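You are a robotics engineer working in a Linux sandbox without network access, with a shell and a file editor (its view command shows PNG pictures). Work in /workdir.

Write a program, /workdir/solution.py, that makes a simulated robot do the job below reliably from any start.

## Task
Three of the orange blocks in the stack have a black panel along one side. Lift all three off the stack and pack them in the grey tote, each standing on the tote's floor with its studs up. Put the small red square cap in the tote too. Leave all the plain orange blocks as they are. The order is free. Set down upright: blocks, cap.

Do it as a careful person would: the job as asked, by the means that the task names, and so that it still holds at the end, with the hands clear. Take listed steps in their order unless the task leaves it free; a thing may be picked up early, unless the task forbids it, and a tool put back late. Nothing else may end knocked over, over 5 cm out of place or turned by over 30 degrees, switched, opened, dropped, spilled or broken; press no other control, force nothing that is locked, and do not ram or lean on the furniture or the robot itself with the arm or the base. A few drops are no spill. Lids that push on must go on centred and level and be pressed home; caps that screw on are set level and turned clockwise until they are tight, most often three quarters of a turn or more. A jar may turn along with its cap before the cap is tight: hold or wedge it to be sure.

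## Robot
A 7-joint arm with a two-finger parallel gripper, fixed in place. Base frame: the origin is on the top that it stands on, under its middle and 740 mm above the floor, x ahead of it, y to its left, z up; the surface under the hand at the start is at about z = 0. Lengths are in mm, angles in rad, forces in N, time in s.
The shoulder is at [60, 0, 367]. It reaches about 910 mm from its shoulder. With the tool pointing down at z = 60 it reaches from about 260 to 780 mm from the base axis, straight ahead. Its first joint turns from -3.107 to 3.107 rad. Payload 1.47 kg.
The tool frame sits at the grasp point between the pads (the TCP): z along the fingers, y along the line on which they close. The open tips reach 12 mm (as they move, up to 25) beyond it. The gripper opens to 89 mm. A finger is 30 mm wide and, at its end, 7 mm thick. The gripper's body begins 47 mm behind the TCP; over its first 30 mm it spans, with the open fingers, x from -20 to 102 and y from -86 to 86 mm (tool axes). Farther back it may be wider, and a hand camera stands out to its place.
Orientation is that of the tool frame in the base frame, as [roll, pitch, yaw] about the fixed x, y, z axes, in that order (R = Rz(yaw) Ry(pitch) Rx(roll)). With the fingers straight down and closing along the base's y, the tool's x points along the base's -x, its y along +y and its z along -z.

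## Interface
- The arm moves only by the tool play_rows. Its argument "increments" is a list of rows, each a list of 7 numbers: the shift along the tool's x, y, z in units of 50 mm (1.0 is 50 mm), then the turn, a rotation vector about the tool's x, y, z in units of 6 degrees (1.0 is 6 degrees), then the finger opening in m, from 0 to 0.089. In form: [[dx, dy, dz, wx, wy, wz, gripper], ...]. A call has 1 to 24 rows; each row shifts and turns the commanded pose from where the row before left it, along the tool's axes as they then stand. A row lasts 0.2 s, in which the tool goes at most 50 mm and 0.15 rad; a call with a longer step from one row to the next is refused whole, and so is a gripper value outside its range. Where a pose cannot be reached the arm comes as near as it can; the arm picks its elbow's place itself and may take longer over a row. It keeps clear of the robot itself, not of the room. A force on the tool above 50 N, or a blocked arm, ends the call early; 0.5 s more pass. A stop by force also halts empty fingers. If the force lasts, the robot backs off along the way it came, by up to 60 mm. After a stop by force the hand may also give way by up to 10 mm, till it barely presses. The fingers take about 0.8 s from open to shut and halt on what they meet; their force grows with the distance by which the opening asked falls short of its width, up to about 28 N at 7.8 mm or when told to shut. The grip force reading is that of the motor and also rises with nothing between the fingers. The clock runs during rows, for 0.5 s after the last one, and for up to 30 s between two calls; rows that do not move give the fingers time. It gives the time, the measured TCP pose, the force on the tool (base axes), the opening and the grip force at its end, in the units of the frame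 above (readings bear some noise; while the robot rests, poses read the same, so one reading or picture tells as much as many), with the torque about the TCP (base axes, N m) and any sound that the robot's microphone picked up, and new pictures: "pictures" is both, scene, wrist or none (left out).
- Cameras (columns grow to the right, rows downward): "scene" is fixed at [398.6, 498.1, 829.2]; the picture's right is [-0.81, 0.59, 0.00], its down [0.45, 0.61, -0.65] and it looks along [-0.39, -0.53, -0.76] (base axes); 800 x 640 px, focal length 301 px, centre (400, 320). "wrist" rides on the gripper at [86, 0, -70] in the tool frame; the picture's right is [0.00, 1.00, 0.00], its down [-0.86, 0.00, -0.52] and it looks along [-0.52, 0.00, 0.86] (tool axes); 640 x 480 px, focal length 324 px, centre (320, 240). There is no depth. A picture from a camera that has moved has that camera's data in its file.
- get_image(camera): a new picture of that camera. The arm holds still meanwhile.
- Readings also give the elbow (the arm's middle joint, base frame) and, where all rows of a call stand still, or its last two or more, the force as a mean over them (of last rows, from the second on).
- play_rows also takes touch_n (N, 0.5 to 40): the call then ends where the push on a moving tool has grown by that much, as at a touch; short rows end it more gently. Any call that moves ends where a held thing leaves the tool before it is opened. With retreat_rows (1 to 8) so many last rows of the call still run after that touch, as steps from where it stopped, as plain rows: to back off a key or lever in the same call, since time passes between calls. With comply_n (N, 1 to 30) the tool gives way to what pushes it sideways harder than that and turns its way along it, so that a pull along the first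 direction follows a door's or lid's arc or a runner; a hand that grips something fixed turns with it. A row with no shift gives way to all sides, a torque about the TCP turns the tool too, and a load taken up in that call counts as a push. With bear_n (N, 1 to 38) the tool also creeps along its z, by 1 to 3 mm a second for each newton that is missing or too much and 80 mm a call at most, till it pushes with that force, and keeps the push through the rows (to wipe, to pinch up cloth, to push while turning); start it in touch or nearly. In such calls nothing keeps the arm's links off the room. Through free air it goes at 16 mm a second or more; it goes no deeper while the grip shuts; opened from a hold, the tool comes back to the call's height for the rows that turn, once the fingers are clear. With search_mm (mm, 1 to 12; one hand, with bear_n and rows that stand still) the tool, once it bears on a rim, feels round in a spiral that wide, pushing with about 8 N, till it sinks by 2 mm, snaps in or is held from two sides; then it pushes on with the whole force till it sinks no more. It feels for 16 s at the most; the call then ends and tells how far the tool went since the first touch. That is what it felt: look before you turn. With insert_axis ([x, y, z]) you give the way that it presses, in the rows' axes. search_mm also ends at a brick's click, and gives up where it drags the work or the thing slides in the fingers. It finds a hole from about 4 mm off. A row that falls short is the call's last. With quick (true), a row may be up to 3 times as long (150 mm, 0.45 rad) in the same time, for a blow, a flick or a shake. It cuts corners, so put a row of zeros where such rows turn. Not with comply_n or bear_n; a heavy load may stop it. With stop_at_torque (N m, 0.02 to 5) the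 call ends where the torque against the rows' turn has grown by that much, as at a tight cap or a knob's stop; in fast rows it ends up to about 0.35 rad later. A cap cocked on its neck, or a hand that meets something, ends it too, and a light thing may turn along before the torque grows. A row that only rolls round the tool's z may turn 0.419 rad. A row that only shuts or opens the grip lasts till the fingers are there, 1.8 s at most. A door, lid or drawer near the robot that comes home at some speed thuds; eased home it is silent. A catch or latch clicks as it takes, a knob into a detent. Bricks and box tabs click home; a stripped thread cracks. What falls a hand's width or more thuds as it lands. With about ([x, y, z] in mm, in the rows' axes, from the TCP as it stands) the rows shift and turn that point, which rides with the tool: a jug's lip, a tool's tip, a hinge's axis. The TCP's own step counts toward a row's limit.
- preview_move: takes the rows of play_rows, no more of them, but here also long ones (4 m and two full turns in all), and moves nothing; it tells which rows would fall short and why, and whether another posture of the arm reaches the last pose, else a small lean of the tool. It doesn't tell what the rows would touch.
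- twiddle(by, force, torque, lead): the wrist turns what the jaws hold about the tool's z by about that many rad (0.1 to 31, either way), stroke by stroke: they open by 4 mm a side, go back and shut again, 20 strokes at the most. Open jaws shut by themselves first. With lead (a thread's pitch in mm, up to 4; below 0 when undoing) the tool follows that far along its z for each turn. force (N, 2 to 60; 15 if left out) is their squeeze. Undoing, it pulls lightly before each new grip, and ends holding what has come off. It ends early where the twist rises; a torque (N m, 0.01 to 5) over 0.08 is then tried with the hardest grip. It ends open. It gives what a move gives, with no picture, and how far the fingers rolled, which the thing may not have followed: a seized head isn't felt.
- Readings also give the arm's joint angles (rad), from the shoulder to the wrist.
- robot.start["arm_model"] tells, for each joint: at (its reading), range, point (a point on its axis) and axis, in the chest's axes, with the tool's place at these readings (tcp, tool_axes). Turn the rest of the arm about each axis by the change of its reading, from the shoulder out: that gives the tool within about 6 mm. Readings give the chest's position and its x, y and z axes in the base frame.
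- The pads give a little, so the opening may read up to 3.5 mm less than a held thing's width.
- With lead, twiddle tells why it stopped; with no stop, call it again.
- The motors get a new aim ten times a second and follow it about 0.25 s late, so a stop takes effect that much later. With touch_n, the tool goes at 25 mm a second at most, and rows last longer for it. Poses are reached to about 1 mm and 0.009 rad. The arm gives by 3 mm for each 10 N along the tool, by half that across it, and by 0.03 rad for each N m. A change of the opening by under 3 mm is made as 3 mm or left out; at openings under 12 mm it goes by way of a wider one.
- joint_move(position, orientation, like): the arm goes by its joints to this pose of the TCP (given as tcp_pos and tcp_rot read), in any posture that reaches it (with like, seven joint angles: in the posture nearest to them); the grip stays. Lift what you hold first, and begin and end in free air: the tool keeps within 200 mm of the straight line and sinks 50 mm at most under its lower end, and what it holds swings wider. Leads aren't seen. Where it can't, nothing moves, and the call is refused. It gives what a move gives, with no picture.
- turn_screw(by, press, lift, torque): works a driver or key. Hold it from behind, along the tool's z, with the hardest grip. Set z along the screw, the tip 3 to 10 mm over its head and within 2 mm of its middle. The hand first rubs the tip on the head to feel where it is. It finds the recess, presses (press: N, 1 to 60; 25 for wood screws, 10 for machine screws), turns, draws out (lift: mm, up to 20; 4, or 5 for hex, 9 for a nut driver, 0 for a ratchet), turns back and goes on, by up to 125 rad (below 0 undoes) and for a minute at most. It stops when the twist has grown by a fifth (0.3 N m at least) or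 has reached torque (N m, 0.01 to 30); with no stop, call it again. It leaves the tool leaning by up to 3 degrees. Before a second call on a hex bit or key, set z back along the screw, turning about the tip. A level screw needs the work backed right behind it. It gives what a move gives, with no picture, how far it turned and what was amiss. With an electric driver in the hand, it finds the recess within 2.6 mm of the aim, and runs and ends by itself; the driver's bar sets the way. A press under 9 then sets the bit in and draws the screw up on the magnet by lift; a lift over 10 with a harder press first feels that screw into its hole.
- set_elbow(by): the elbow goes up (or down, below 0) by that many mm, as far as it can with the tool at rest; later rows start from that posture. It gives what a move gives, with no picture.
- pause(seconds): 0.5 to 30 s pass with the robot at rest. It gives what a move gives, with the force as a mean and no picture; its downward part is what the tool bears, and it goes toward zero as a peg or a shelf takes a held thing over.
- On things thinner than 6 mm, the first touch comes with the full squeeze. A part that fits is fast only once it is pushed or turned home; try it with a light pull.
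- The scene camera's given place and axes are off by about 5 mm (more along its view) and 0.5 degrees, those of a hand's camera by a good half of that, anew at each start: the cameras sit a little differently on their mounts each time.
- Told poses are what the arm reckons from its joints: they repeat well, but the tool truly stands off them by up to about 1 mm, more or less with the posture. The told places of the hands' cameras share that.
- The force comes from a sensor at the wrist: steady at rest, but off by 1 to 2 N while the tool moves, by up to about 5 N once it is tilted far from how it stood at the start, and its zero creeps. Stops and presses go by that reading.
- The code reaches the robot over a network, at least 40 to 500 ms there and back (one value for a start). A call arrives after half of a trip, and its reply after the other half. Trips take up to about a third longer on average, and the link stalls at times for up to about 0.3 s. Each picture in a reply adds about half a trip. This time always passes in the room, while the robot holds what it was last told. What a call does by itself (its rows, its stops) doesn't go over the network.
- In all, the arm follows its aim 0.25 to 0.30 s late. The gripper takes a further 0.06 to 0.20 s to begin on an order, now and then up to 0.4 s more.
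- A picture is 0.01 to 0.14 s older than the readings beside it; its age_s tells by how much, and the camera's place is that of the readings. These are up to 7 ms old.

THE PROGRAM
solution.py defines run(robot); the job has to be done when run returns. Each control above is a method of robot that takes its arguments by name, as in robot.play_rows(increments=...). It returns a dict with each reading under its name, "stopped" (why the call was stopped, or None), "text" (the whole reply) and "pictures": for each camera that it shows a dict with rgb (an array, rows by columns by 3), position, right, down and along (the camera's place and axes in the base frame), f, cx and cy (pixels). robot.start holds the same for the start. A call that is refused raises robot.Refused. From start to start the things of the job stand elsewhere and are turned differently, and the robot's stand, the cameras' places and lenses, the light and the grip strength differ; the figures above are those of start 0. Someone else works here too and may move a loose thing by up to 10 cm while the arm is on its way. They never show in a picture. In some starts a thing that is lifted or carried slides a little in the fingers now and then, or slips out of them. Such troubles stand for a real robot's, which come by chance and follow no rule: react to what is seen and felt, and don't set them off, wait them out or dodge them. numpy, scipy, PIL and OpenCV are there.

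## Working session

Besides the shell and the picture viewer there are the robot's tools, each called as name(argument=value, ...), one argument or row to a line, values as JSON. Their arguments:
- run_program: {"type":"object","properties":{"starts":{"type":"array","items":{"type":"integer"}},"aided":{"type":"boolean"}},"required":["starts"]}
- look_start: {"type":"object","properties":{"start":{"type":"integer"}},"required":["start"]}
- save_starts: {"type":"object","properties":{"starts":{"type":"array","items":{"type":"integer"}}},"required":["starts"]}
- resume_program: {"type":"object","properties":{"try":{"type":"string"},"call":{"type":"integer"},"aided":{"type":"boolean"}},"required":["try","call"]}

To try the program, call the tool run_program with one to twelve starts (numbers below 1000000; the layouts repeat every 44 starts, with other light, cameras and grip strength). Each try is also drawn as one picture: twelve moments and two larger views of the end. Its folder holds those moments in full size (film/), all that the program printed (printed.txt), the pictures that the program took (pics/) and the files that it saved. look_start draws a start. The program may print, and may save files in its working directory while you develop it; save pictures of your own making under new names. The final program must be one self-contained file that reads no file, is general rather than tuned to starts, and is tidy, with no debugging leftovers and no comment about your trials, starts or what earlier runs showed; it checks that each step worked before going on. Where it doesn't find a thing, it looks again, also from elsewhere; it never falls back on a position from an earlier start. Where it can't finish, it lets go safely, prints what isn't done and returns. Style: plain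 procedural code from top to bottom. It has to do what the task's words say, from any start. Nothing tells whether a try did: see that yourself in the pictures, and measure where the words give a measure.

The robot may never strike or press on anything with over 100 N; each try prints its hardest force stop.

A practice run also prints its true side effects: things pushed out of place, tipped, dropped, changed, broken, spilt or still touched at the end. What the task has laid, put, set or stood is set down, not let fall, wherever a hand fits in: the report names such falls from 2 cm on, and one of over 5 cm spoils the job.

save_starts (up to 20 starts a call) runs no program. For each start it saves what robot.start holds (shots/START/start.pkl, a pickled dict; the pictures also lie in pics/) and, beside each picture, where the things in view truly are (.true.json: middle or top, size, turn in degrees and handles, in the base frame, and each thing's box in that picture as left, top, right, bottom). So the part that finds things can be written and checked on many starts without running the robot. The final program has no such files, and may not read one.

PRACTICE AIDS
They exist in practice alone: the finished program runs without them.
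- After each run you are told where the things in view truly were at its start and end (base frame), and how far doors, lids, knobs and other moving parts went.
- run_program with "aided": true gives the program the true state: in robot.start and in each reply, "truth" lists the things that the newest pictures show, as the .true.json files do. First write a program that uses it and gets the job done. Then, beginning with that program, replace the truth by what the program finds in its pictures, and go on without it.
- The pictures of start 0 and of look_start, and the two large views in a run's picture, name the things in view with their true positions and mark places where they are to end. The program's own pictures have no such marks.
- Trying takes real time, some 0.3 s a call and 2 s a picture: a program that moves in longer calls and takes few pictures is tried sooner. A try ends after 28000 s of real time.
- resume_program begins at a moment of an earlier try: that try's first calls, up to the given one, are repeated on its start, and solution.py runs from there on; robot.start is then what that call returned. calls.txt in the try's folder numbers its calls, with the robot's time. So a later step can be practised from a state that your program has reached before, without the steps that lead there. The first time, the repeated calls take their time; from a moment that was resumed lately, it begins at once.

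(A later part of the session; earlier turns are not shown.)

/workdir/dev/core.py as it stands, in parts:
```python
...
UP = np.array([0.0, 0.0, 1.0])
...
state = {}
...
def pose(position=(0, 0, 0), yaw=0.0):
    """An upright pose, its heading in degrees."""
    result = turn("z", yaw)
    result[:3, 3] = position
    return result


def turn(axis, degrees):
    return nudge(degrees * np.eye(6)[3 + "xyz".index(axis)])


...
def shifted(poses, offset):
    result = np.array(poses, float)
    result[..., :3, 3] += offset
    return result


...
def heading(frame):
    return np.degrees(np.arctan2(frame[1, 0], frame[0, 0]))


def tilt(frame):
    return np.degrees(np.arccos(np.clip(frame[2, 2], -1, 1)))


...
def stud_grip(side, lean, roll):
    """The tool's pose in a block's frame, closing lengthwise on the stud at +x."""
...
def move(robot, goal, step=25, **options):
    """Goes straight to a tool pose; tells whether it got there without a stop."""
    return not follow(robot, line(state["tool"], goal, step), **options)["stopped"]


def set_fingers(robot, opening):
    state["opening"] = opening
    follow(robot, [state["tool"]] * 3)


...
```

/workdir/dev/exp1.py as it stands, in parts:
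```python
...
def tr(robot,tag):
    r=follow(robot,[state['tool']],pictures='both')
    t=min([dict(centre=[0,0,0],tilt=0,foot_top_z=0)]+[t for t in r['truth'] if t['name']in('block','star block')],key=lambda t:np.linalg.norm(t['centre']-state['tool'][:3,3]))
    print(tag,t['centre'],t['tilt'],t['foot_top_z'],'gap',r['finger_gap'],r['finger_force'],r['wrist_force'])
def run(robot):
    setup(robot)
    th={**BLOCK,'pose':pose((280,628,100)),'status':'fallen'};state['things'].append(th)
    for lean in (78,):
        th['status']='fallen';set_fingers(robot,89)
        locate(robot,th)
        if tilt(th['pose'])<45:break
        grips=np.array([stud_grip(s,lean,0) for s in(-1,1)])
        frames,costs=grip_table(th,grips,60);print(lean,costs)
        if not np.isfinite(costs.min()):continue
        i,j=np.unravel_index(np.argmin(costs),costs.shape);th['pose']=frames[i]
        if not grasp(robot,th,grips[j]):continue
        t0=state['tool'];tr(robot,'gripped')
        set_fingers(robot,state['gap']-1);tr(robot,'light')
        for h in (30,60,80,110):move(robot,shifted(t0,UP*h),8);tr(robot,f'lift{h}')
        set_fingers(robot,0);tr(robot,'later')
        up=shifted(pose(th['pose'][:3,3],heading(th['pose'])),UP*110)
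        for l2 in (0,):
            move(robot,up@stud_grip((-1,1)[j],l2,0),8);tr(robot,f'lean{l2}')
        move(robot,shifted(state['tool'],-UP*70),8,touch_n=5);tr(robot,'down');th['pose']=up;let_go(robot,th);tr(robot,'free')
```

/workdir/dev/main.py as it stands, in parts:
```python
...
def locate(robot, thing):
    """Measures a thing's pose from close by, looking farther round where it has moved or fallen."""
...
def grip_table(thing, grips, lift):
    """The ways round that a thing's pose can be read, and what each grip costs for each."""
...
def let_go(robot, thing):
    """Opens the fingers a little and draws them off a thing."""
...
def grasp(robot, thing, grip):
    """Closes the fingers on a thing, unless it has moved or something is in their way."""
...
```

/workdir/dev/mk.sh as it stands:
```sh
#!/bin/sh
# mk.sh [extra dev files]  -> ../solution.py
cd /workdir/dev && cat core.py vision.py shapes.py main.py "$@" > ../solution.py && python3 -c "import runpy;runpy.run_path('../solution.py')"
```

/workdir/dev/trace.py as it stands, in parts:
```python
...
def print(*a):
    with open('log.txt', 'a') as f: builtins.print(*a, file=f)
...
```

```bash
cd /workdir/dev; python3 - <<'E'
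s=open('exp1.py').read()
a=s.index("    for lean in (78")
s=s[:a]+'''    for lean,l2 in ((75,25),(60,15),(80,20),(70,35)):
        th['status']='fallen';set_fingers(robot,89)
        locate(robot,th)
        if tilt(th['pose'])<45:break
        grips=np.array([stud_grip(s,lean,0) for s in(-1,1)])
        frames,costs=grip_table(th,grips,60);print(lean,l2,costs.min())
        if not np.isfinite(costs.min()):continue
        i,j=np.unravel_index(np.argmin(costs),costs.shape);th['pose']=P=frames[i];side=(-1,1)[j]
        if not grasp(robot,th,grips[j]):continue
        t0=state['tool']
        move(robot,shifted(t0,UP*80),8);tr(robot,'lift')
        up=pose((*P[:2,3],101.6),heading(P))
        move(robot,shifted(up@stud_grip(side,l2,0),UP*24),8);tr(robot,'turned')
        move(robot,shifted(state['tool'],-UP*30),8,touch_n=5);tr(robot,'down');th['pose']=up;let_go(robot,th);tr(robot,'free')
        th['status']='standing';set_fingers(robot,89);locate(robot,th)
        if tilt(th['pose'])>45:continue
        if th['pose'][:3,0]@P[:3,0]<0:th['pose']=th['pose']@turn('z',180)
        th['status']='fallen';g=stud_grip(side,30,0);grasp(robot,th,g);move(robot,shifted(state['tool'],UP*40))
        s=np.sign(P[2,1]);move(robot,pose((*P[:2,3],125),heading(P))@turn('x',s*68)@g);move(robot,shifted(state['tool'],-UP*50),touch_n=3);tr(robot,'laid');set_fingers(robot,89)
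'''
open('exp1.py','w').write(s)
E
./mk.sh trace.py exp1.py
```

```text
(no output)
```

run_program(
  starts=[55],
  aided=true,
)

```text
start 55: the program crashed; ended at 71 s after 36 calls; force stops 0; side effects: block fallen was pushed out of place; picture: runs/017_start55/film.png
truly, at the start (base frame, mm): star block middle [806.0, -19.0, 222.0], turned 132.0 degrees; crate top [399.0, 242.0, 4.0], turned -158.0 degrees; star block middle [654.0, -156.0, 222.0], turned 132.0 degrees; star block middle [724.0, -232.0, 222.0], turned 132.0 degrees; cap marker middle [242.0, -320.0, 47.0], turned -100.0 degrees; block middle [654.0, -156.0, 121.0], turned 132.0 degrees; block middle [724.0, -233.0, 121.0], turned 132.0 degrees
truly, at the end (base frame, mm): star block middle [806.0, -19.0, 222.0], turned 132.0 degrees; crate top [399.0, 242.0, 4.0], turned -158.0 degrees; star block middle [654.0, -156.0, 222.0], turned 132.0 degrees; star block middle [724.0, -232.0, 222.0], turned 132.0 degrees; cap marker middle [242.0, -320.0, 47.0], turned -100.0 degrees; block middle [264.0, 665.0, 64.0], turned 110.0 degrees; grey tote middle [399.0, 242.0, 90.0], turned -158.0 degrees
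Traceback (most recent call last):
  File "solution.py", line 1191, in run
    th['status']='fallen';g=stud_grip(side,30,0);grasp(robot,th,g);move(robot,shifted(state['tool'],UP*40))
                                                 ~~~~~^^^^^^^^^^^^
  File "solution.py", line 1138, in g
    t = _time.process_time(); before = ' '.join(map(_s, a)); r = f(*a, **k)
                                                                 ~^^^^^^^^^
  File "solution.py", line 1007, in grasp
    move(robot, tool, 10, touch_n=4)
    ~~~~^^^^^^^^^^^^^^^^^^^^^^^^^^^^
  File "solution.py", line 326, in move
    return not follow(robot, line(state["tool"], goal, step), **options)["stopped"]
               ~~~~~~^^^^^^^^^^^^^^^^^^^^^^^^^^^^^^^^^^^^^^^^^^^^^^^^^^^
  File "solution.py", line 306, in follow
    reply = note(robot.play_rows(increments=rows, **options))
                 ~~~~~~~~~~~~~~~^^^^^^^^^^^^^^^^^^^^^^^^^^^^
Refused: row 1 steps farther than a row can; nothing moved
```

```bash
cd /workdir; cut -c1-170 runs/017*/log.txt | grep -v "locate(\|grasp(\|refit(\|as much as"
```

```text
18 c14 fit_thing([pic2 pic3 pic4] block:fallen<280.0 628.0 100.0 h0.0 t0> [210. 658.  50.] False) -> [0.39 <277.7 632.3 50.7 h21.1 t90>] gap 88.9 [0.7s]
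75 25 0.0
lift [269.0, 656.0, 103.0] 47 [22.0, 184.0] gap 53.4 26.7 [0.5, 0.1, -2.3]
turned [272.0, 645.0, 91.0] 20 [13.0, 168.0] gap 53.4 26.2 [0.4, -0.4, -2.0]
down [272.0, 644.0, 76.0] 19 [0.0, 153.0] gap 53.4 26.5 [0.5, 0.0, -1.9]
free [264.0, 665.0, 64.0] 0 [0.0, 127.0] gap 65.9 0.1 [0.2, -0.2, 0.0]
```

```bash
cd /workdir/dev && wc -l *.py && cat core.py
```

```text
    98 aided.py
    50 base.py
   401 core.py
   325 core_v1.py
    10 data.py
    34 exp1.py
    13 lib.py
   392 main.py
     8 mont.py
    20 pack.py
     4 quiet.py
   129 shapes.py
    21 sweep.py
    11 t1.py
    21 t2.py
     7 t3.py
     8 t4.py
     7 t5.py
    19 t6.py
     8 t7.py
    12 t8.py
    15 t9.py
    38 trace.py
    16 u.py
   198 vision.py
   197 vision_v1.py
  2062 total
"""Packs the three panelled blocks and the red cap into the grey tote.

The tote's floor has room for the three blocks only, so the cap, which has a
socket underneath, is stood on one of their studs. Lengths are in mm. A pose is
a 4 x 4 matrix in the base frame.
"""
import itertools
import operator

import cv2
import numpy as np
from scipy import ndimage
from scipy.optimize import least_squares
from scipy.spatial.transform import Rotation

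# A block's frame lies in the middle of its top face, x along its length.
BLOCK_HALF = np.array([101.5, 50.7])
BLOCK_HEIGHT = 101.6
STUD_X, STUD_HEIGHT, STUD_WIDTH = 50.5, 25.4, 54.0
STACK_TOP, STACK_PITCH = 260.6, np.array([204.7, 103.2])
# The frames of the tote and the cap lie in the middle of their rims.
TOTE_OUTER, TOTE_INNER = np.array([199.0, 149.0]), np.array([187.5, 137.5])
TOTE_HEIGHT, TOTE_FLOOR = 180.0, 4.0
CAP_HALF, CAP_WALL, CAP_HEIGHT = 43.0, 8.0, 94.0

# Ways to fill the tote: x, y and heading of each block in the tote's frame.
LAYOUTS = [[(112, 0, 90), (-61.5, 62, 0), (-61.5, -62, 0)],
           [(-112, 0, 90), (61.5, 62, 0), (61.5, -62, 0)],
           [(-118, 0, 90), (0, 0, 90), (118, 0, 90)]]

SHOULDER = np.array([60.0, 0.0, 367.0])
UPPER_ARM, FOREARM, WRIST_OFFSET, HAND_LENGTH = 297.7, 351.2, 76.0, 247.0
CAMERA_AT = np.array([86.0, 0.0, -70.0])
CAMERA_ALONG = np.array([-0.5175, 0.0, 0.8557])
UP = np.array([0.0, 0.0, 1.0])
CORNER_SIGNS = np.array(list(itertools.product((-1, 1), repeat=3)))
TRAVEL_HEIGHT, CARRY_HEIGHT, HOVER_HEIGHT, STACK_LIFT = 380.0, 228.0, 215.0, 60.0
TRIES = 6
GRID_CELL = 10.0
MISFIT_LIMIT = 1.0
LEVEL, ANY_WAY = [0, 1, 5], [0, 1, 2, 3, 4, 5]

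# The newest readings and what is known about the room.
state = {}


# ---------------------------------------------------------------- geometry

def pose(position=(0, 0, 0), yaw=0.0):
    """An upright pose, its heading in degrees."""
    result = turn("z", yaw)
    result[:3, 3] = position
    return result


def turn(axis, degrees):
    return nudge(degrees * np.eye(6)[3 + "xyz".index(axis)])


def nudge(change):
    """The pose made of a shift and a rotation vector in degrees."""
    result = np.eye(4)
    result[:3, :3] = cv2.Rodrigues(np.radians(change[3:]))[0]
    result[:3, 3] = change[:3]
    return result


def shifted(poses, offset):
    result = np.array(poses, float)
    result[..., :3, 3] += offset
    return result


def carried(frame, points):
    """Points given in a frame (or in each of several), in its parent's frame."""
    return np.asarray(points, float) @ np.swapaxes(frame[..., :3, :3], -1, -2) + frame[..., None, :3, 3]


def heading(frame):
    return np.degrees(np.arctan2(frame[1, 0], frame[0, 0]))


def tilt(frame):
    return np.degrees(np.arccos(np.clip(frame[2, 2], -1, 1)))


def apart(one, other):
    """Level distance between two poses."""
    return np.linalg.norm(one[:2, 3] - other[:2, 3])


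def unit(vectors):
    return vectors / (np.linalg.norm(vectors, axis=-1, keepdims=True) + 1e-9)


def dot(a, b):
    return np.sum(a * b, axis=-1)


def wrapped(angle, period=2 * np.pi):
    return (angle + period / 2) % period - period / 2


inverse = np.linalg.inv
first = operator.itemgetter(0)


# ---------------------------------------------------------------- shapes

# A shape is a list of boxes (pose, half sizes); the first one is the thing's body.
BLOCK_SHAPE = [(pose((0, 0, -BLOCK_HEIGHT / 2)), (*BLOCK_HALF, BLOCK_HEIGHT / 2)),
               (pose((-STUD_X, 0, 0)), (24.5, 24.5, STUD_HEIGHT)), (pose((STUD_X, 0, 0)), (24.5, 24.5, STUD_HEIGHT))]
CAP_SHAPE = [(pose((0, 0, -CAP_HEIGHT / 2)), (CAP_HALF, CAP_HALF, CAP_HEIGHT / 2))]
TOTE_SHAPE = [wall for x, y in ((TOTE_OUTER + TOTE_INNER) / 2, -(TOTE_OUTER + TOTE_INNER) / 2)
              for wall in ((pose((x, 0, -TOTE_HEIGHT / 2)), (7, TOTE_OUTER[1], TOTE_HEIGHT / 2)),
                           (pose((0, y, -TOTE_HEIGHT / 2)), (TOTE_OUTER[0], 7, TOTE_HEIGHT / 2)))]
STAND_SHAPE = [(pose((2, 40, 50)), (140, 175, 50)), (pose((-100, 170, 600)), (30, 30, 600)),
               (pose((60, 0, 250)), (65, 65, 180))]

# The ways a thing can come to rest: how it is tipped, and the headings that look different.
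BLOCK = {"name": "block", "shape": BLOCK_SHAPE, "colour": "orange", "fill": 0.2, "turns": (0, 180),
         "standoff": 45, "opening": 74, "release": 66, "gaps": (40, 58),
         "rests": [(turn(axis, tip), yaw) for axis, tip in (("x", 0), ("x", 90), ("y", 90), ("x", 180))
                   for yaw in range(0, 360 if tip == 90 else 180, 45)]}
CAP = {"name": "cap", "shape": CAP_SHAPE, "colour": "red", "fill": 0.7, "turns": (0, 90, 180, 270),
       "standoff": 75, "opening": 40, "release": 30, "gaps": (3, 20),
       "rests": [(turn("x", tip), yaw) for tip in (0, 90) for yaw in range(0, 90 + tip, 30)]}


def solid(shape, frame, margin=0):
    """The boxes of a shape at a pose, grown by a margin."""
    return [(frame @ part, np.add(half, margin)) for part, half in shape]


def corners(box):
    return carried(box[0], CORNER_SIGNS * box[1])


def lowest(shape, frame):
    return min(corners(box)[:, 2].min() for box in solid(shape, frame))


def middle(thing):
    return (thing["pose"] @ thing["shape"][0][0])[:3, 3]


def in_tote(point):
    return bool(np.all(np.abs(carried(inverse(state["tote"]), [point])[0, :2]) < TOTE_INNER))


def tote_walls(margin=0):
    return [] if state["tote"] is None else solid(TOTE_SHAPE, state["tote"], margin)


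def others(thing, margin=0, colour=None):
    """The boxes of all known things but this one and the tote, or of those of one colour."""
    return [box for other in state["things"] + state["scenery"]
            if other is not thing and colour in (None, other["colour"])
            for box in solid(other["shape"], other["pose"], margin)]


# ---------------------------------------------------------------- arm model

def postures(tools):
    """Elbow-up joint angles for tool poses, with the places of elbow and wrist."""
    axis = tools[:, :3, 2]
    flange = tools[:, :3, 3] - HAND_LENGTH * axis - SHOULDER
    forearm = unit(flange * [1, 1, 0])
    for _ in range(20):
        offset = unit(forearm - dot(forearm, axis)[:, None] * axis)
        wrist = flange - WRIST_OFFSET * offset
        out = unit(wrist * [1, 1, 0])
        reach = np.clip(np.linalg.norm(wrist, axis=1), 60, UPPER_ARM + FOREARM - 0.5)
        slope = np.arctan2(wrist[:, 2], dot(wrist, out))
        upper = slope + np.arccos((UPPER_ARM**2 + reach**2 - FOREARM**2) / (2 * UPPER_ARM * reach))
        lower = slope - np.arccos((FOREARM**2 + reach**2 - UPPER_ARM**2) / (2 * FOREARM * reach)) - 0.2225
        forearm = out * np.cos(lower)[:, None] + UP * np.sin(lower)[:, None]
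    side = np.cross(UP, out)
    hinge = unit(np.cross(forearm, axis))
    shoulder = np.pi / 2 - upper - 0.1773
    joints = np.stack([np.arctan2(out[:, 1], out[:, 0]), shoulder, 0 * shoulder, np.pi / 2 - shoulder - lower,
                       np.arctan2(dot(np.cross(side, hinge), forearm), dot(side, hinge)),
                       np.arccos(np.clip(dot(forearm, axis), -1, 1)),
                       np.arctan2(-dot(offset, tools[:, :3, 1]), dot(offset, tools[:, :3, 0]))], axis=1)
    elbow = UPPER_ARM * (out * np.cos(upper)[:, None] + UP * np.sin(upper)[:, None])
    return joints, elbow + SHOULDER, wrist + SHOULDER


def ramp(value, fine, limit):
    """A cost that is 0 up to `fine`, 1 at `limit` and infinite beyond it."""
    share = np.maximum((value - fine) / (limit - fine), 0)
    return np.where(share > 1, np.inf, share**2)


def strain(tools):
    """How awkward tool poses are for the arm; infinite where out of its reach."""
    joints, _, wrist = postures(tools)
    reach = np.linalg.norm(wrist - SHOULDER, axis=1)
    return (ramp(reach, 625, 645) + ramp(reach, 300, 245)
            + ramp(np.linalg.norm((wrist - SHOULDER)[:, :2], axis=1), 220, 150)
            + ramp(joints[:, 0], 1.75, 1.95) + ramp(joints[:, 0], -1.9, -2.3) + ramp(joints[:, 1], -0.5, -0.9)
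            + ramp(np.abs(joints[:, 4]), 1.0, 2.0)
            + ramp(joints[:, 5], 0.6, 0.25) + ramp(joints[:, 5], 1.9, 2.3)
            + ramp(np.abs(joints[:, 6]), 2.4, 2.9))


def tip_length(gap):
    """How far the finger tips stand beyond the TCP at this opening."""
    return np.sqrt(55**2 - (gap / 2 - 9)**2) - 30


def hand_balls(gap):
    """Balls (x, y, z, radius in the tool frame) that outline the hand."""
    balls = [(90, 0, -79, 19), (60, 0, -102, 10), (-43, 0, -88, 17), (-43, 0, -108, 17),
             (0, 0, -160, 42), (0, 0, -200, 45), (0, 0, -245, 50)]
    for side in (-1, 1):
        balls += [(x, side * (gap / 2 + 5), z, 5) for x in (-11, 11) for z in (tip_length(gap) - 5, 0)]
        balls += [(0, side * (gap / 2 + 10), -22, 13), (0, side * (0.42 * gap + 32), -38, 9),
                  (0, side * (0.34 * gap + 49), -53, 7), (0, side * 29, -68, 27),
                  (0, side * 22, -100, 33), (0, side * 12, -130, 38)]
    return np.array(balls, float)


def box_distance(points, boxes):
    """Signed distance from points to the nearest of the boxes, up to 150 mm."""
    nearest = np.full(points.shape[:-1], 150.0)
    low, high = points.reshape(-1, 3).min(axis=0), points.reshape(-1, 3).max(axis=0)
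    for frame, half in boxes:
        if np.linalg.norm(np.clip(frame[:3, 3], low, high) - frame[:3, 3]) < np.linalg.norm(half) + 150:
            over = np.abs((points - frame[:3, 3]) @ frame[:3, :3]) - half
            distance = np.linalg.norm(np.maximum(over, 0), axis=-1) + np.minimum(over.max(axis=-1), 0)
            nearest = np.minimum(nearest, distance)
    return nearest


def clearance(tools, gap, boxes):
    """Least distance of hand and forearm from the boxes and the table, for each tool pose."""
    balls = hand_balls(gap)
    _, elbow, wrist = postures(tools)
    arm = np.stack([wrist + share * (elbow - wrist) for share in (0, 0.25, 0.5, 0.75)], axis=1)
    points = np.concatenate([carried(tools, balls[:, :3]), arm], axis=1)
    radii = np.concatenate([balls[:, 3], [62, 62, 70, 80]])
    return (np.minimum(box_distance(points, boxes), points[..., 2]) - radii).min(axis=1)


# ---------------------------------------------------------------- grips

def stud_grip(side, lean, roll):
    """The tool's pose in a block's frame, closing lengthwise on the stud at +x."""
    grip = turn("y", roll) @ turn("z", 90 * side) @ turn("x", 180) @ turn("y", lean)
    tip = tip_length(STUD_WIDTH)
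    corners = carried(grip, [(x, y, tip) for x in (-15, 15) for y in (-33, 33)])
    contact = carried(grip, [(-np.clip(lean, -11, 11), 0, tip)])[0]
    return shifted(grip, (STUD_X - contact[0], -contact[1], 1.5 - corners[:, 2].min()))


def stud_grips():
    """Grips on a stud with their costs. Leaning ones serve what is very far or near."""
    choices = list(itertools.product((-1, 1), (-15, 0, 15, 25, 35, 44), (-3, 0, 3, 5, 7, 9)))
    return (np.array([stud_grip(*choice) for choice in choices]),
            np.array([(lean != 0) + (lean / 35)**2 + (roll / 4)**2 for _, lean, roll in choices]))


def wall_grips():
    """Grips on the wall at the cap's +x side with their costs."""
    choices = list(itertools.product((-1, 1), (-15, 0, 15, 25, 35)))
    return (np.array([pose((CAP_HALF - CAP_WALL / 2, 0, 0.35 * abs(lean) - 16), 90 * side)
                      @ pose((-0.2 * lean, 0, 0)) @ turn("x", 180) @ turn("y", lean) for side, lean in choices]),
            np.array([(lean / 25)**2 for _, lean in choices]))


def grip_costs(thing, grips, gap, boxes, lift):
    """What it costs to hold a thing at this pose by each grip, and `lift` above it."""
    tools = thing @ grips
    room = np.minimum(clearance(tools, gap, boxes), clearance(shifted(tools, UP * lift / 2), gap, boxes))
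    return strain(tools) + strain(shifted(tools, UP * lift)) + 2 * ramp(room, 18, 5)


def slot_poses(tote, slot):
    """Both ways round for a block in a slot; a crosswise one leaves room for the knuckles."""
    x, y, yaw = slot
    level = TOTE_FLOOR + BLOCK_HEIGHT - TOTE_HEIGHT
    return [tote @ pose((x, y, level), yaw + flip) @ pose((-9 if yaw else 0, 0, 0)) for flip in (0, 180)]


# ---------------------------------------------------------------- motion

def note(reply):
    tool = np.eye(4)
    tool[:3, :3] = Rotation.from_euler("xyz", reply["tcp_rot"]).as_matrix()
    tool[:3, 3] = reply["tcp_pos"]
    state.update(tool=tool, gap=reply["finger_gap"], joints=np.array(reply["joint angles"]),
                 force=np.array(reply.get("mean force", reply["wrist_force"])))
    return reply


def follow(robot, path, **options):
    """Plays a path of tool poses, one row each, till its end or a stop."""
    while True:
        rows, last = [], state["tool"]
        for tool in path[:24]:
            step = inverse(last) @ tool
            spin = Rotation.from_matrix(step[:3, :3]).as_rotvec(degrees=True)
            rows.append([*(step[:3, 3] / 50).tolist(), *(spin / 6).tolist(), state["opening"] / 1000])
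            last = tool
        reply = note(robot.play_rows(increments=rows, **options))
        path = path[24:]
        if reply["stopped"] or not len(path):
            return reply


def line(start, goal, step):
    spin = Rotation.from_matrix(start[:3, :3].T @ goal[:3, :3]).as_rotvec()
    way = goal[:3, 3] - start[:3, 3]
    count = int(max(np.linalg.norm(way) / step, np.linalg.norm(spin) / 0.1)) + 1
    path = []
    for share in np.arange(1, count + 1) / count:
        tool = shifted(start, share * way)
        tool[:3, :3] = start[:3, :3] @ Rotation.from_rotvec(share * spin).as_matrix()
        path.append(tool)
    return path


def move(robot, goal, step=25, **options):
    """Goes straight to a tool pose; tells whether it got there without a stop."""
    return not follow(robot, line(state["tool"], goal, step), **options)["stopped"]


def set_fingers(robot, opening):
    state["opening"] = opening
    follow(robot, [state["tool"]] * 3)


def arc(start, goal):
    """An eased path round the shoulder that turns the hand the way its last joint allows."""
    ends = np.array([start, goal])
    places = ends[:, :3, 3] - SHOULDER * [1, 1, 0]
    radius, bearing = np.hypot(places[:, 0], places[:, 1]), np.arctan2(places[:, 1], places[:, 0])
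    joints = postures(ends)[0]
    expected = np.diff(joints[:, 0] - joints[:, 6])[0]
    change = goal[:3, :3] @ start[:3, :3].T
    spin = expected + wrapped(np.arctan2(change[1, 0] - change[0, 1], change[0, 0] + change[1, 1]) - expected)
    rest = (Rotation.from_rotvec(-spin * UP) * Rotation.from_matrix(change)).as_rotvec()
    length = np.linalg.norm([np.ptp(radius), radius.max() * np.ptp(bearing), np.ptp(places[:, 2])])
    count = int(1.5 * max(length / 45, (abs(spin) + np.linalg.norm(rest)) / 0.13)) + 2
    path = []
    for time in np.arange(1, count + 1) / count:
        share = time * time * (3 - 2 * time)
        mix = np.array([1 - share, share])
        tool = pose((SHOULDER[0] + mix @ radius * np.cos(mix @ bearing),
                     mix @ radius * np.sin(mix @ bearing), mix @ places[:, 2]))
        rotation = Rotation.from_rotvec(share * spin * UP) * Rotation.from_rotvec(share * rest)
        tool[:3, :3] = rotation.as_matrix() @ start[:3, :3]
        path.append(tool)
    return path


def swing(robot, goal):
    """Goes to a tool pose by the joints, ending with the elbow up, or else along an arc."""
    try:
        reply = note(robot.joint_move(position=goal[:3, 3].tolist(),
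                                      orientation=Rotation.from_matrix(goal[:3, :3]).as_euler("xyz").tolist(),
                                      like=postures(goal[None])[0][0].tolist()))
    except robot.Refused:
        reply = follow(robot, arc(state["tool"], goal))
    return not reply["stopped"]


def raised(tool, height):
    """A tool pose brought up to a height, and in or out as far as the arm's reach asks."""
    steps = np.arange(-300, 151, 10)
    offsets = UP * max(height - tool[2, 3], 0) + steps[:, None] * unit((tool[:3, 3] - SHOULDER) * [1, 1, 0])
    tools = shifted([tool] * len(steps), offsets)
    return tools[np.argmin(np.minimum(strain(tools), 1e3) + (steps / 40)**2)]


def travel(robot, goal):
    """Takes the hand to a pose, passing above everything and feeling its way down."""
    if state["tool"][2, 3] < TRAVEL_HEIGHT - 5:
        move(robot, raised(state["tool"], TRAVEL_HEIGHT))
    arrived = swing(robot, raised(goal, TRAVEL_HEIGHT) if goal[2, 3] < TRAVEL_HEIGHT else goal)
    return arrived and (goal[2, 3] >= TRAVEL_HEIGHT or move(robot, goal, touch_n=8))


def view_pose(target, distance, twist=0, aside=0):
    """An easy tool pose from which the hand camera looks down at a point.

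    The camera is turned by about `twist` round its line of sight, which leans sideways by `aside`.
    """
    bearing = np.degrees(np.arctan2(target[1], target[0] - SHOULDER[0]))
    sight = CAMERA_ALONG if state["held"] is None else UP
    downward = turn("x", 180) @ turn("y", np.degrees(np.arccos(sight[2])))
    tools, costs = [], []
    for yaw, slant in itertools.product(range(-135, 136, 45), range(-30, 61, 10)):
        tool = turn("z", bearing) @ turn("y", -slant) @ turn("x", aside) @ turn("z", yaw) @ downward
        for scale in (0.85, 1, 1.25, 1.6):
            tools.append(shifted(tool, target - tool[:3, :3] @ (CAMERA_AT + scale * distance * sight)))
            costs.append((slant / 22)**2 + ((yaw - twist) / 35)**2 + 5 * abs(scale - 1))
    tools = np.array(tools)
    costs += strain(tools) + ramp(clearance(tools, 89, tote_walls() + others(state["held"])), 60, 30)
    return tools[np.argmin(costs)] if np.isfinite(costs.min()) else None
```

```bash
cd /workdir/dev && cat vision.py shapes.py
```

```text
# ---------------------------------------------------------------- pictures

def remounted(picture, mount):
    return {**picture, "camera": picture["camera"] @ mount}


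def camera_matrix(picture):
    lens = np.array([[picture["f"], 0, picture["cx"] - 0.5], [0, picture["f"], picture["cy"] - 0.5], [0, 0, 1]])
    return lens @ picture["camera"][:3, :3].T


def project(picture, points):
    seen = (points - picture["camera"][:3, 3]) @ camera_matrix(picture).T
    return seen[..., :2] / np.maximum(seen[..., 2:], 1)


def rays(picture, columns, rows):
    pixels = np.stack([columns, rows, np.ones_like(rows)], axis=-1)
    return unit(pixels @ inverse(camera_matrix(picture)).T)


def pierce(origin, directions, box):
    """Where rays enter and leave a box; those that miss it leave before they enter."""
    frame, half = box
    slowness = 1 / (frame[:3, :3].T @ directions.T + 1e-9)
    middle = ((frame[:3, 3] - origin) @ frame[:3, :3])[:, None] * slowness
    spread = np.abs(slowness) * np.array(half)[:, None]
    return (middle - spread).max(axis=0), (middle + spread).min(axis=0)


def depth(origin, directions, boxes):
    """How far rays go till they meet one of the boxes."""
    nearest = np.full(len(directions), np.inf)
    for box in boxes:
        enter, leave = pierce(origin, directions, box)
        nearest = np.where((leave > np.maximum(enter, 0)) & (enter < nearest), enter, nearest)
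    return nearest


def covered(picture, boxes):
    """Which pixels the boxes cover."""
    mask = np.zeros(picture["rgb"].shape[:2], np.uint8)
    for box in boxes:
        outline = np.clip(project(picture, corners(box)), -2e4, 2e4)
        cv2.fillConvexPoly(mask, cv2.convexHull(outline.astype(np.int32)), 1)
    return mask > 0


def finger_boxes(tool, gap):
    boxes = []
    for side in (-1, 1):
        boxes.append((tool @ pose((0, side * (gap / 2 + 6), tip_length(gap) - 20)), (19, 11, 24)))
        boxes.append((tool @ pose((0, side * (gap / 2 + 10), tip_length(gap) - 50)), (19, 18, 16)))
        boxes.append((tool @ pose((0, side * 42, -48)), (19, 42, 14)))
    return boxes


def with_glare(layer, bright):
    """A colour layer with those bright patches added that the colour mostly surrounds."""
    patches, count = ndimage.label(bright & (layer < 0.9))
    borders = np.where(patches == 0, ndimage.maximum_filter(patches, 5), 0).ravel()
    enclosed = np.bincount(borders, layer.ravel() - 0.5, count + 1) > 0
    return np.where(enclosed[patches] & (patches > 0), 1, layer)


def develop(picture):
    """Adds colour layers to a picture just taken; they are NaN where the fingers are."""
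    rgb = cv2.GaussianBlur(np.asarray(picture["rgb"], np.float32), (0, 0), 0.7)
    red, green, blue = np.moveaxis(rgb, 2, 0)
    chroma = red - np.minimum(green, blue)
    hue = (green - blue) / np.maximum(chroma, 1)
    vivid = np.maximum(np.minimum((chroma / (red + 1) - 0.66) / 0.12, (chroma - 55) / 25), (chroma - 110) / 30)
    orange = np.minimum(vivid, (hue - 0.27) / 0.08)
    ruddy = np.minimum.reduce([(0.66 - green / (red + 1)) / 0.1, (red - green - 14) / 8, (0.22 - hue) / 0.08])
    layers = {"orange": with_glare(np.clip(0.5 + orange / 2, 0, 1), (red + chroma / 2 > 215) & (ruddy < 0)),
              "red": with_glare(np.clip(0.5 + ruddy / 2, 0, 1), (red > 150) & (red - green > 35) & (hue < 0.25)),
              "pale": 4 * np.log(rgb.min(axis=2) + 15), "warm": (red + green - 0.3 * blue) / 60}
    camera = np.eye(4)
    camera[:3] = np.column_stack([picture[key] for key in ("right", "down", "along", "position")])
    picture = {**picture, "camera": camera @ state["mount"]}
    held = [] if state["held"] is None else solid(state["held"]["shape"], state["tool"] @ inverse(state["grip"]), 8)
    layers["pale"][covered(picture, held)] = np.nan
    fingers = covered(picture, finger_boxes(state["tool"], state["gap"]))
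    return {**picture, **{name: np.where(fingers, np.nan, layer) for name, layer in layers.items()}}


# ---------------------------------------------------------------- flat patterns

# A pattern is a list of patches: (layer, what, sign, x, y, half length, half width).
# `what` is the layer's "level" or its slope along "x" or "y".
RIM = [patch for side in (-1, 1) for half, sign in ((TOTE_OUTER, -side), (TOTE_INNER, side))
       for patch in (("pale", "x", sign, side * half[0], 0, 0, 125), ("pale", "y", sign, 0, side * half[1], 175, 0))]
PANEL_TOP = [("orange", "level", -1, -36, 40, 36, 5), ("orange", "level", -1, 36, 40, 36, 5),
             ("orange", "level", 1, -94, 39, 2, 6), ("orange", "level", 1, 94, 39, 2, 6),
             ("orange", "level", 1, 0, 20, 92, 5), ("orange", "level", 1, 0, -15, 92, 28)]
TOP_EDGES = [("warm", "y", -1, -38, 30.3, 36, 0), ("warm", "y", -1, 38, 30.3, 36, 0),
             ("warm", "x", 1, -99.5, 0, 0, 44), ("warm", "x", -1, 99.5, 0, 0, 44), ("warm", "y", 1, 0, -49.5, 92, 0)]


def plan_views(picture, frame, reach, cell, layer):
    """A layer redrawn on a frame's x-y plane, as its level and its two slopes."""
    corner = carried(frame, [(-reach * cell, -reach * cell, 0)])[0] - picture["camera"][:3, 3]
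    warp = camera_matrix(picture) @ np.column_stack([cell * frame[:3, 0], cell * frame[:3, 1], corner])
    flat = cv2.warpPerspective(picture[layer], warp, (2 * reach + 1,) * 2,
                               flags=cv2.INTER_LINEAR | cv2.WARP_INVERSE_MAP, borderValue=np.nan)
    if layer == "orange":
        return {"level": 2 * flat - 1}
    along_y, along_x = np.gradient(cv2.GaussianBlur(flat, (5, 5), 0.8))
    return {"x": along_x / (np.abs(along_x) + 0.25), "y": along_y / (np.abs(along_y) + 0.25)}


def patch_scores(pictures, pattern, frame, span, cell):
    """For shifts of up to `span` cells: how well each patch fits, and how much of it is seen."""
    cells = np.round(np.array([patch[3:] for patch in pattern]) / cell).astype(int)
    reach = span + (np.abs(cells[:, :2]) + cells[:, 2:]).max() + 4
    views = [plan_views(picture, frame, reach, cell, pattern[0][0]) for picture in pictures]
    sums = {what: [cv2.integral(sum(part(view[what]) for view in views).astype(np.float32))
                   for part in (np.nan_to_num, np.isfinite)] for what in views[0]}
    fits, seen = [], []
    for (_, what, sign, *_), (x, y, dx, dy) in zip(pattern, cells):
        left, right, top, bottom = (slice(reach + edge - span, reach + edge + span + 1)
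                                    for edge in (x - dx, x + dx + 1, y - dy, y + dy + 1))
        total, count = ((table[bottom, right] - table[bottom, left] - table[top, right] + table[top, left])
                        / ((2 * dx + 1) * (2 * dy + 1)) for table in sums[what])
        fits.append(sign * total)
        seen.append(count)
    return np.array(fits), np.array(seen)


def matches(pictures, pattern, around, span, yaws, cell, count=1):
    """The poses in the plane of `around` where a pattern fits best, the best first."""
    found, span = [], int(span / cell)
    for yaw in yaws:
        frame = around @ turn("z", yaw)
        score = patch_scores(pictures, pattern, frame, span, cell)[0].mean(axis=0)
        for _ in range(count):
            row, column = np.unravel_index(np.argmax(score), score.shape)
            found.append((score[row, column], frame @ pose(((column - span) * cell, (row - span) * cell, 0))))
            cv2.circle(score, (int(column), int(row)), int(70 / cell), -1, -1)
    return sorted(found, key=lambda match: -match[0])


def edge_marks(picture, pattern, frame, width):
    """Where a pattern's edges show within `width` of a pose.

    Gives a row for each spot in view: its ray in camera axes, the axis across the edge,
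    the edge's place on that axis, and whether there is a clear edge at all.
    """
    steps = np.arange(-width - 3, width + 3.1, 0.5)
    marks = []
    for layer, what, sign, x, y, dx, dy in pattern:
        axis = "xy".index(what)
        spots = np.linspace((x - dx, y - dy, 0), (x + dx, y + dy, 0), int((dx + dy) / 4))
        lines = carried(frame, spots[:, None] + steps[:, None] * np.eye(3)[axis])
        pixels = project(picture, lines).astype(np.float32)
        values = cv2.remap(picture[layer], pixels, None, cv2.INTER_LINEAR, borderValue=np.nan)
        slopes = sign * ndimage.gaussian_filter1d(values, 2, axis=1, order=1, mode="nearest")[:, 6:-6]
        for slope, row in zip(slopes, pixels[:, 6:-6]):
            if np.isfinite(slope).all():
                column, line = row[np.argmax(slope)] + 0.5
                marks.append((column - picture["cx"], line - picture["cy"], picture["f"],
                              axis, (x, y)[axis], slope.max() > 0.03))
    return np.array(marks).reshape(-1, 6)


def edge_errors(camera, marks, frame):
    """How far the marks lie off the edges of a pattern at a pose."""
    local = inverse(frame) @ camera
    directions = marks[:, :3] @ local[:3, :3].T
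    spots = local[:3, 3] - directions * local[2, 3] / directions[:, 2:]
    return np.where(marks[:, 3] == 0, spots[:, 0], spots[:, 1]) - marks[:, 4]


def fit_edges(pictures, pattern, frame, mount_play=(1e-3, 1e-3)):
    """Refines a pattern's pose in its plane, and the camera's mounting within (mm, degrees).

    Gives the pose, the share of the visible edges that fit it, and the mounting's change.
    """
    mount = np.eye(4)
    play = np.array([30, 30, 10, *np.repeat(mount_play, (3, 2)), 1e-3])
    for width in (11, 6, 4):
        marks = [edge_marks(remounted(picture, mount), pattern, frame, width) for picture in pictures]
        clear = [rows[rows[:, 5] > 0] for rows in marks]

        def unpack(change):
            return frame @ pose((*change[:2], 0), change[2]), nudge(change[3:])

        def errors(change):
            new_frame, new_mount = unpack(change)
            misses = np.concatenate([edge_errors(picture["camera"] @ new_mount, rows, new_frame)
                                     for picture, rows in zip(pictures, clear)])
            return np.concatenate([misses / np.hypot(1, misses / 4), change / play])

        result = least_squares(errors, np.zeros(9), x_scale=play, max_nfev=30)
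        frame, mount = unpack(result.x)
    return frame, np.sum(np.abs(result.fun[:-9]) < 2) / max(sum(map(len, marks)), 20), mount


# ---------------------------------------------------------------- solid things

def without(picture, layer, boxes):
    """The picture with what the boxes cover blanked in one layer."""
    return {**picture, layer: np.where(covered(picture, boxes), np.nan, picture[layer])}


def isolated(pictures, thing):
    """The pictures with the other known things of this thing's colour blanked."""
    return [without(picture, thing["colour"], others(thing, 5, thing["colour"])) for picture in pictures]


def sample(picture, layer, points):
    """A layer's values where a grid of points shows; NaN where they are out of sight."""
    values = cv2.remap(picture[layer], project(picture, points).astype(np.float32), None,
                       cv2.INTER_LINEAR, borderValue=np.nan)
    origin = picture["camera"][:3, 3]
    hidden = depth(origin, points.reshape(-1, 3) - origin, tote_walls()) < 1
    return np.where(hidden.reshape(values.shape), np.nan, values)


def grid(around, span, height):
    steps = np.arange(-span, span + 1, GRID_CELL)
    return np.stack(np.broadcast_arrays(around[0] + steps, around[1] + steps[:, None], height), axis=-1)


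def lumps(pictures, colour, around, span, heights):
    """The places that the pictures agree to be filled with a colour, the surest first."""
    points = np.array([grid(around, span, height) for height in heights])
    votes = np.array([sum(np.nan_to_num(3 * sample(picture, colour, level) - 2) for picture in pictures)
                      for level in points])
    votes = ndimage.gaussian_filter(np.maximum(votes, 0), (1, 2.5, 2.5))
    peaks = (votes == ndimage.maximum_filter(votes, (9, 15, 15))) & (votes > 0.4)
    return points[peaks][np.argsort(-votes[peaks])]


def outline(picture, thing, place):
    """Pixels on the outline of the patches of a thing's colour round a place, and their size in mm."""
    colour = thing["colour"]
    mask = cv2.morphologyEx((picture[colour] > 0.5).astype(np.uint8), cv2.MORPH_OPEN, np.ones((3, 3)))
    origin = picture["camera"][:3, 3]
    distance = np.linalg.norm(place - origin)
    scale, centre = picture["f"] / distance, project(picture, place).tolist()
    contours = [contour[:, 0] for contour in cv2.findContours(mask, cv2.RETR_EXTERNAL, cv2.CHAIN_APPROX_NONE)[0]
                if cv2.contourArea(contour) > 250 * scale**2
                and cv2.pointPolygonTest(contour, centre, True) > -60 * scale]
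    pixels = np.concatenate(contours + [np.zeros((0, 2), int)])[::int(4 * scale) + 1]
    blind = ndimage.binary_dilation(np.isnan(picture[colour]), iterations=3, border_value=1)
    pixels = pixels[~blind[pixels[:, 1], pixels[:, 0]]]
    hidden = depth(origin, rays(picture, *pixels.T), tote_walls(4) + others(thing, 4)) < distance - 30
    return pixels[~hidden], 1 / scale


def outline_errors(pictures, outlines, shape, frame):
    """How far (mm) the outline pixels lie outside the silhouette of a shape at a pose."""
    points = np.array([corners(box) for box in solid(shape, frame, -1)])
    errors = []
    for picture, (pixels, size) in zip(pictures, outlines):
        nearest = np.inf
        for part in project(picture, points):
            hull = part[cv2.convexHull(part.astype(np.float32), returnPoints=False)[:, 0]]
            normals = unit((np.roll(hull, -1, axis=0) - hull)[:, ::-1] * [1, -1])
            nearest = np.minimum(nearest, (normals @ pixels.T - dot(hull, normals)[:, None]).max(axis=0))
        errors.append(nearest * size)
    return np.concatenate(errors)


def settle(pictures, outlines, shape, frame, free, widths):
    """Fits a shape to outlines, moving it in the `free` ones of six ways. Gives misfit and pose.

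    Pixels inside the silhouette count less, as they may border on a panel or a highlight.
    """
    def moved(change):
        centre = pose((frame @ shape[0][0])[:3, 3])
        return centre @ nudge(change @ np.eye(6)[free]) @ inverse(centre) @ frame

    def errors(change):
        error = outline_errors(pictures, outlines, shape, moved(change)) / width
        return np.where(error > 0, np.sqrt(np.log1p(error**2)), error / np.hypot(1, error))

    for width in widths:
        result = least_squares(errors, np.zeros(len(free)), x_scale=10, ftol=3e-3, max_nfev=12)
        frame = moved(result.x)
    return np.mean(result.fun**2), frame


def resting(shape, rest, place, yaw):
    """A shape's pose where it rests on the table or the tote's floor, tipped by `rest`."""
    frame = pose(place, yaw) @ rest @ inverse(shape[0][0])
    return shifted(frame, UP * (TOTE_FLOOR * in_tote(place) - lowest(shape, frame)))


def filled(pictures, thing, frame):
    """The share of a thing's body that shows its colour, were it at this pose."""
    body, half = solid(thing["shape"], frame)[0]
    points = carried(body, [np.array(list(itertools.product((-0.8, -0.3, 0.3, 0.8), repeat=3))) * half])
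    values = np.array([sample(picture, thing["colour"], points) for picture in pictures])
    return np.nansum(values) / max(np.isfinite(values).sum(), 1)


def fit_thing(pictures, thing, place, upright=False):
    """Misfit and pose of a thing seen round a place, whichever way it stands, lies or leans."""
    shape = thing["shape"]
    outlines = [outline(picture, thing, place) for picture in pictures]
    if sum(len(pixels) for pixels, _ in outlines) < 25:
        return np.inf, pose(place)
    rests = [(rest, yaw) for rest, yaw in thing["rests"] if not upright or tilt(rest) < 1]
    starts = [resting(shape, rest, place, yaw) for rest, yaw in rests]
    if place[2] > 110:
        starts += [pose(place, yaw) @ rest @ inverse(shape[0][0]) for rest, yaw in rests]
    rough = sorted((settle(pictures, outlines, shape, start, LEVEL, [10]) for start in starts), key=first)[:6]
    fits = [settle(pictures, outlines, shape, frame, LEVEL, [5, 2.5]) for _, frame in rough]
    fits = [(misfit * (1 + tilt(frame) / 900), frame) for misfit, frame in fits if lowest(shape, frame) < 5]
    for _, frame in [] if upright else rough:
        misfit, frame = settle(pictures, outlines, shape, frame, ANY_WAY, [12, 5, 2.5])
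        fits.append((1.3 * misfit + 0.08 + max(-lowest(shape, frame) - 4, 0) / 30, frame))
    return min(fits, key=first)


def refit(pictures, thing, frame, free=LEVEL):
    """A thing's pose, refined from one that it should be near; None if it isn't seen there."""
    pictures = isolated(pictures, thing)
    outlines = [outline(picture, thing, (frame @ thing["shape"][0][0])[:3, 3]) for picture in pictures]
    if sum(len(pixels) for pixels, _ in outlines) < 15 or filled(pictures, thing, frame) < thing["fill"]:
        return None
    misfit, frame = settle(pictures, outlines, thing["shape"], frame, free, [5, 2.5])
    return frame if misfit < MISFIT_LIMIT else None
```

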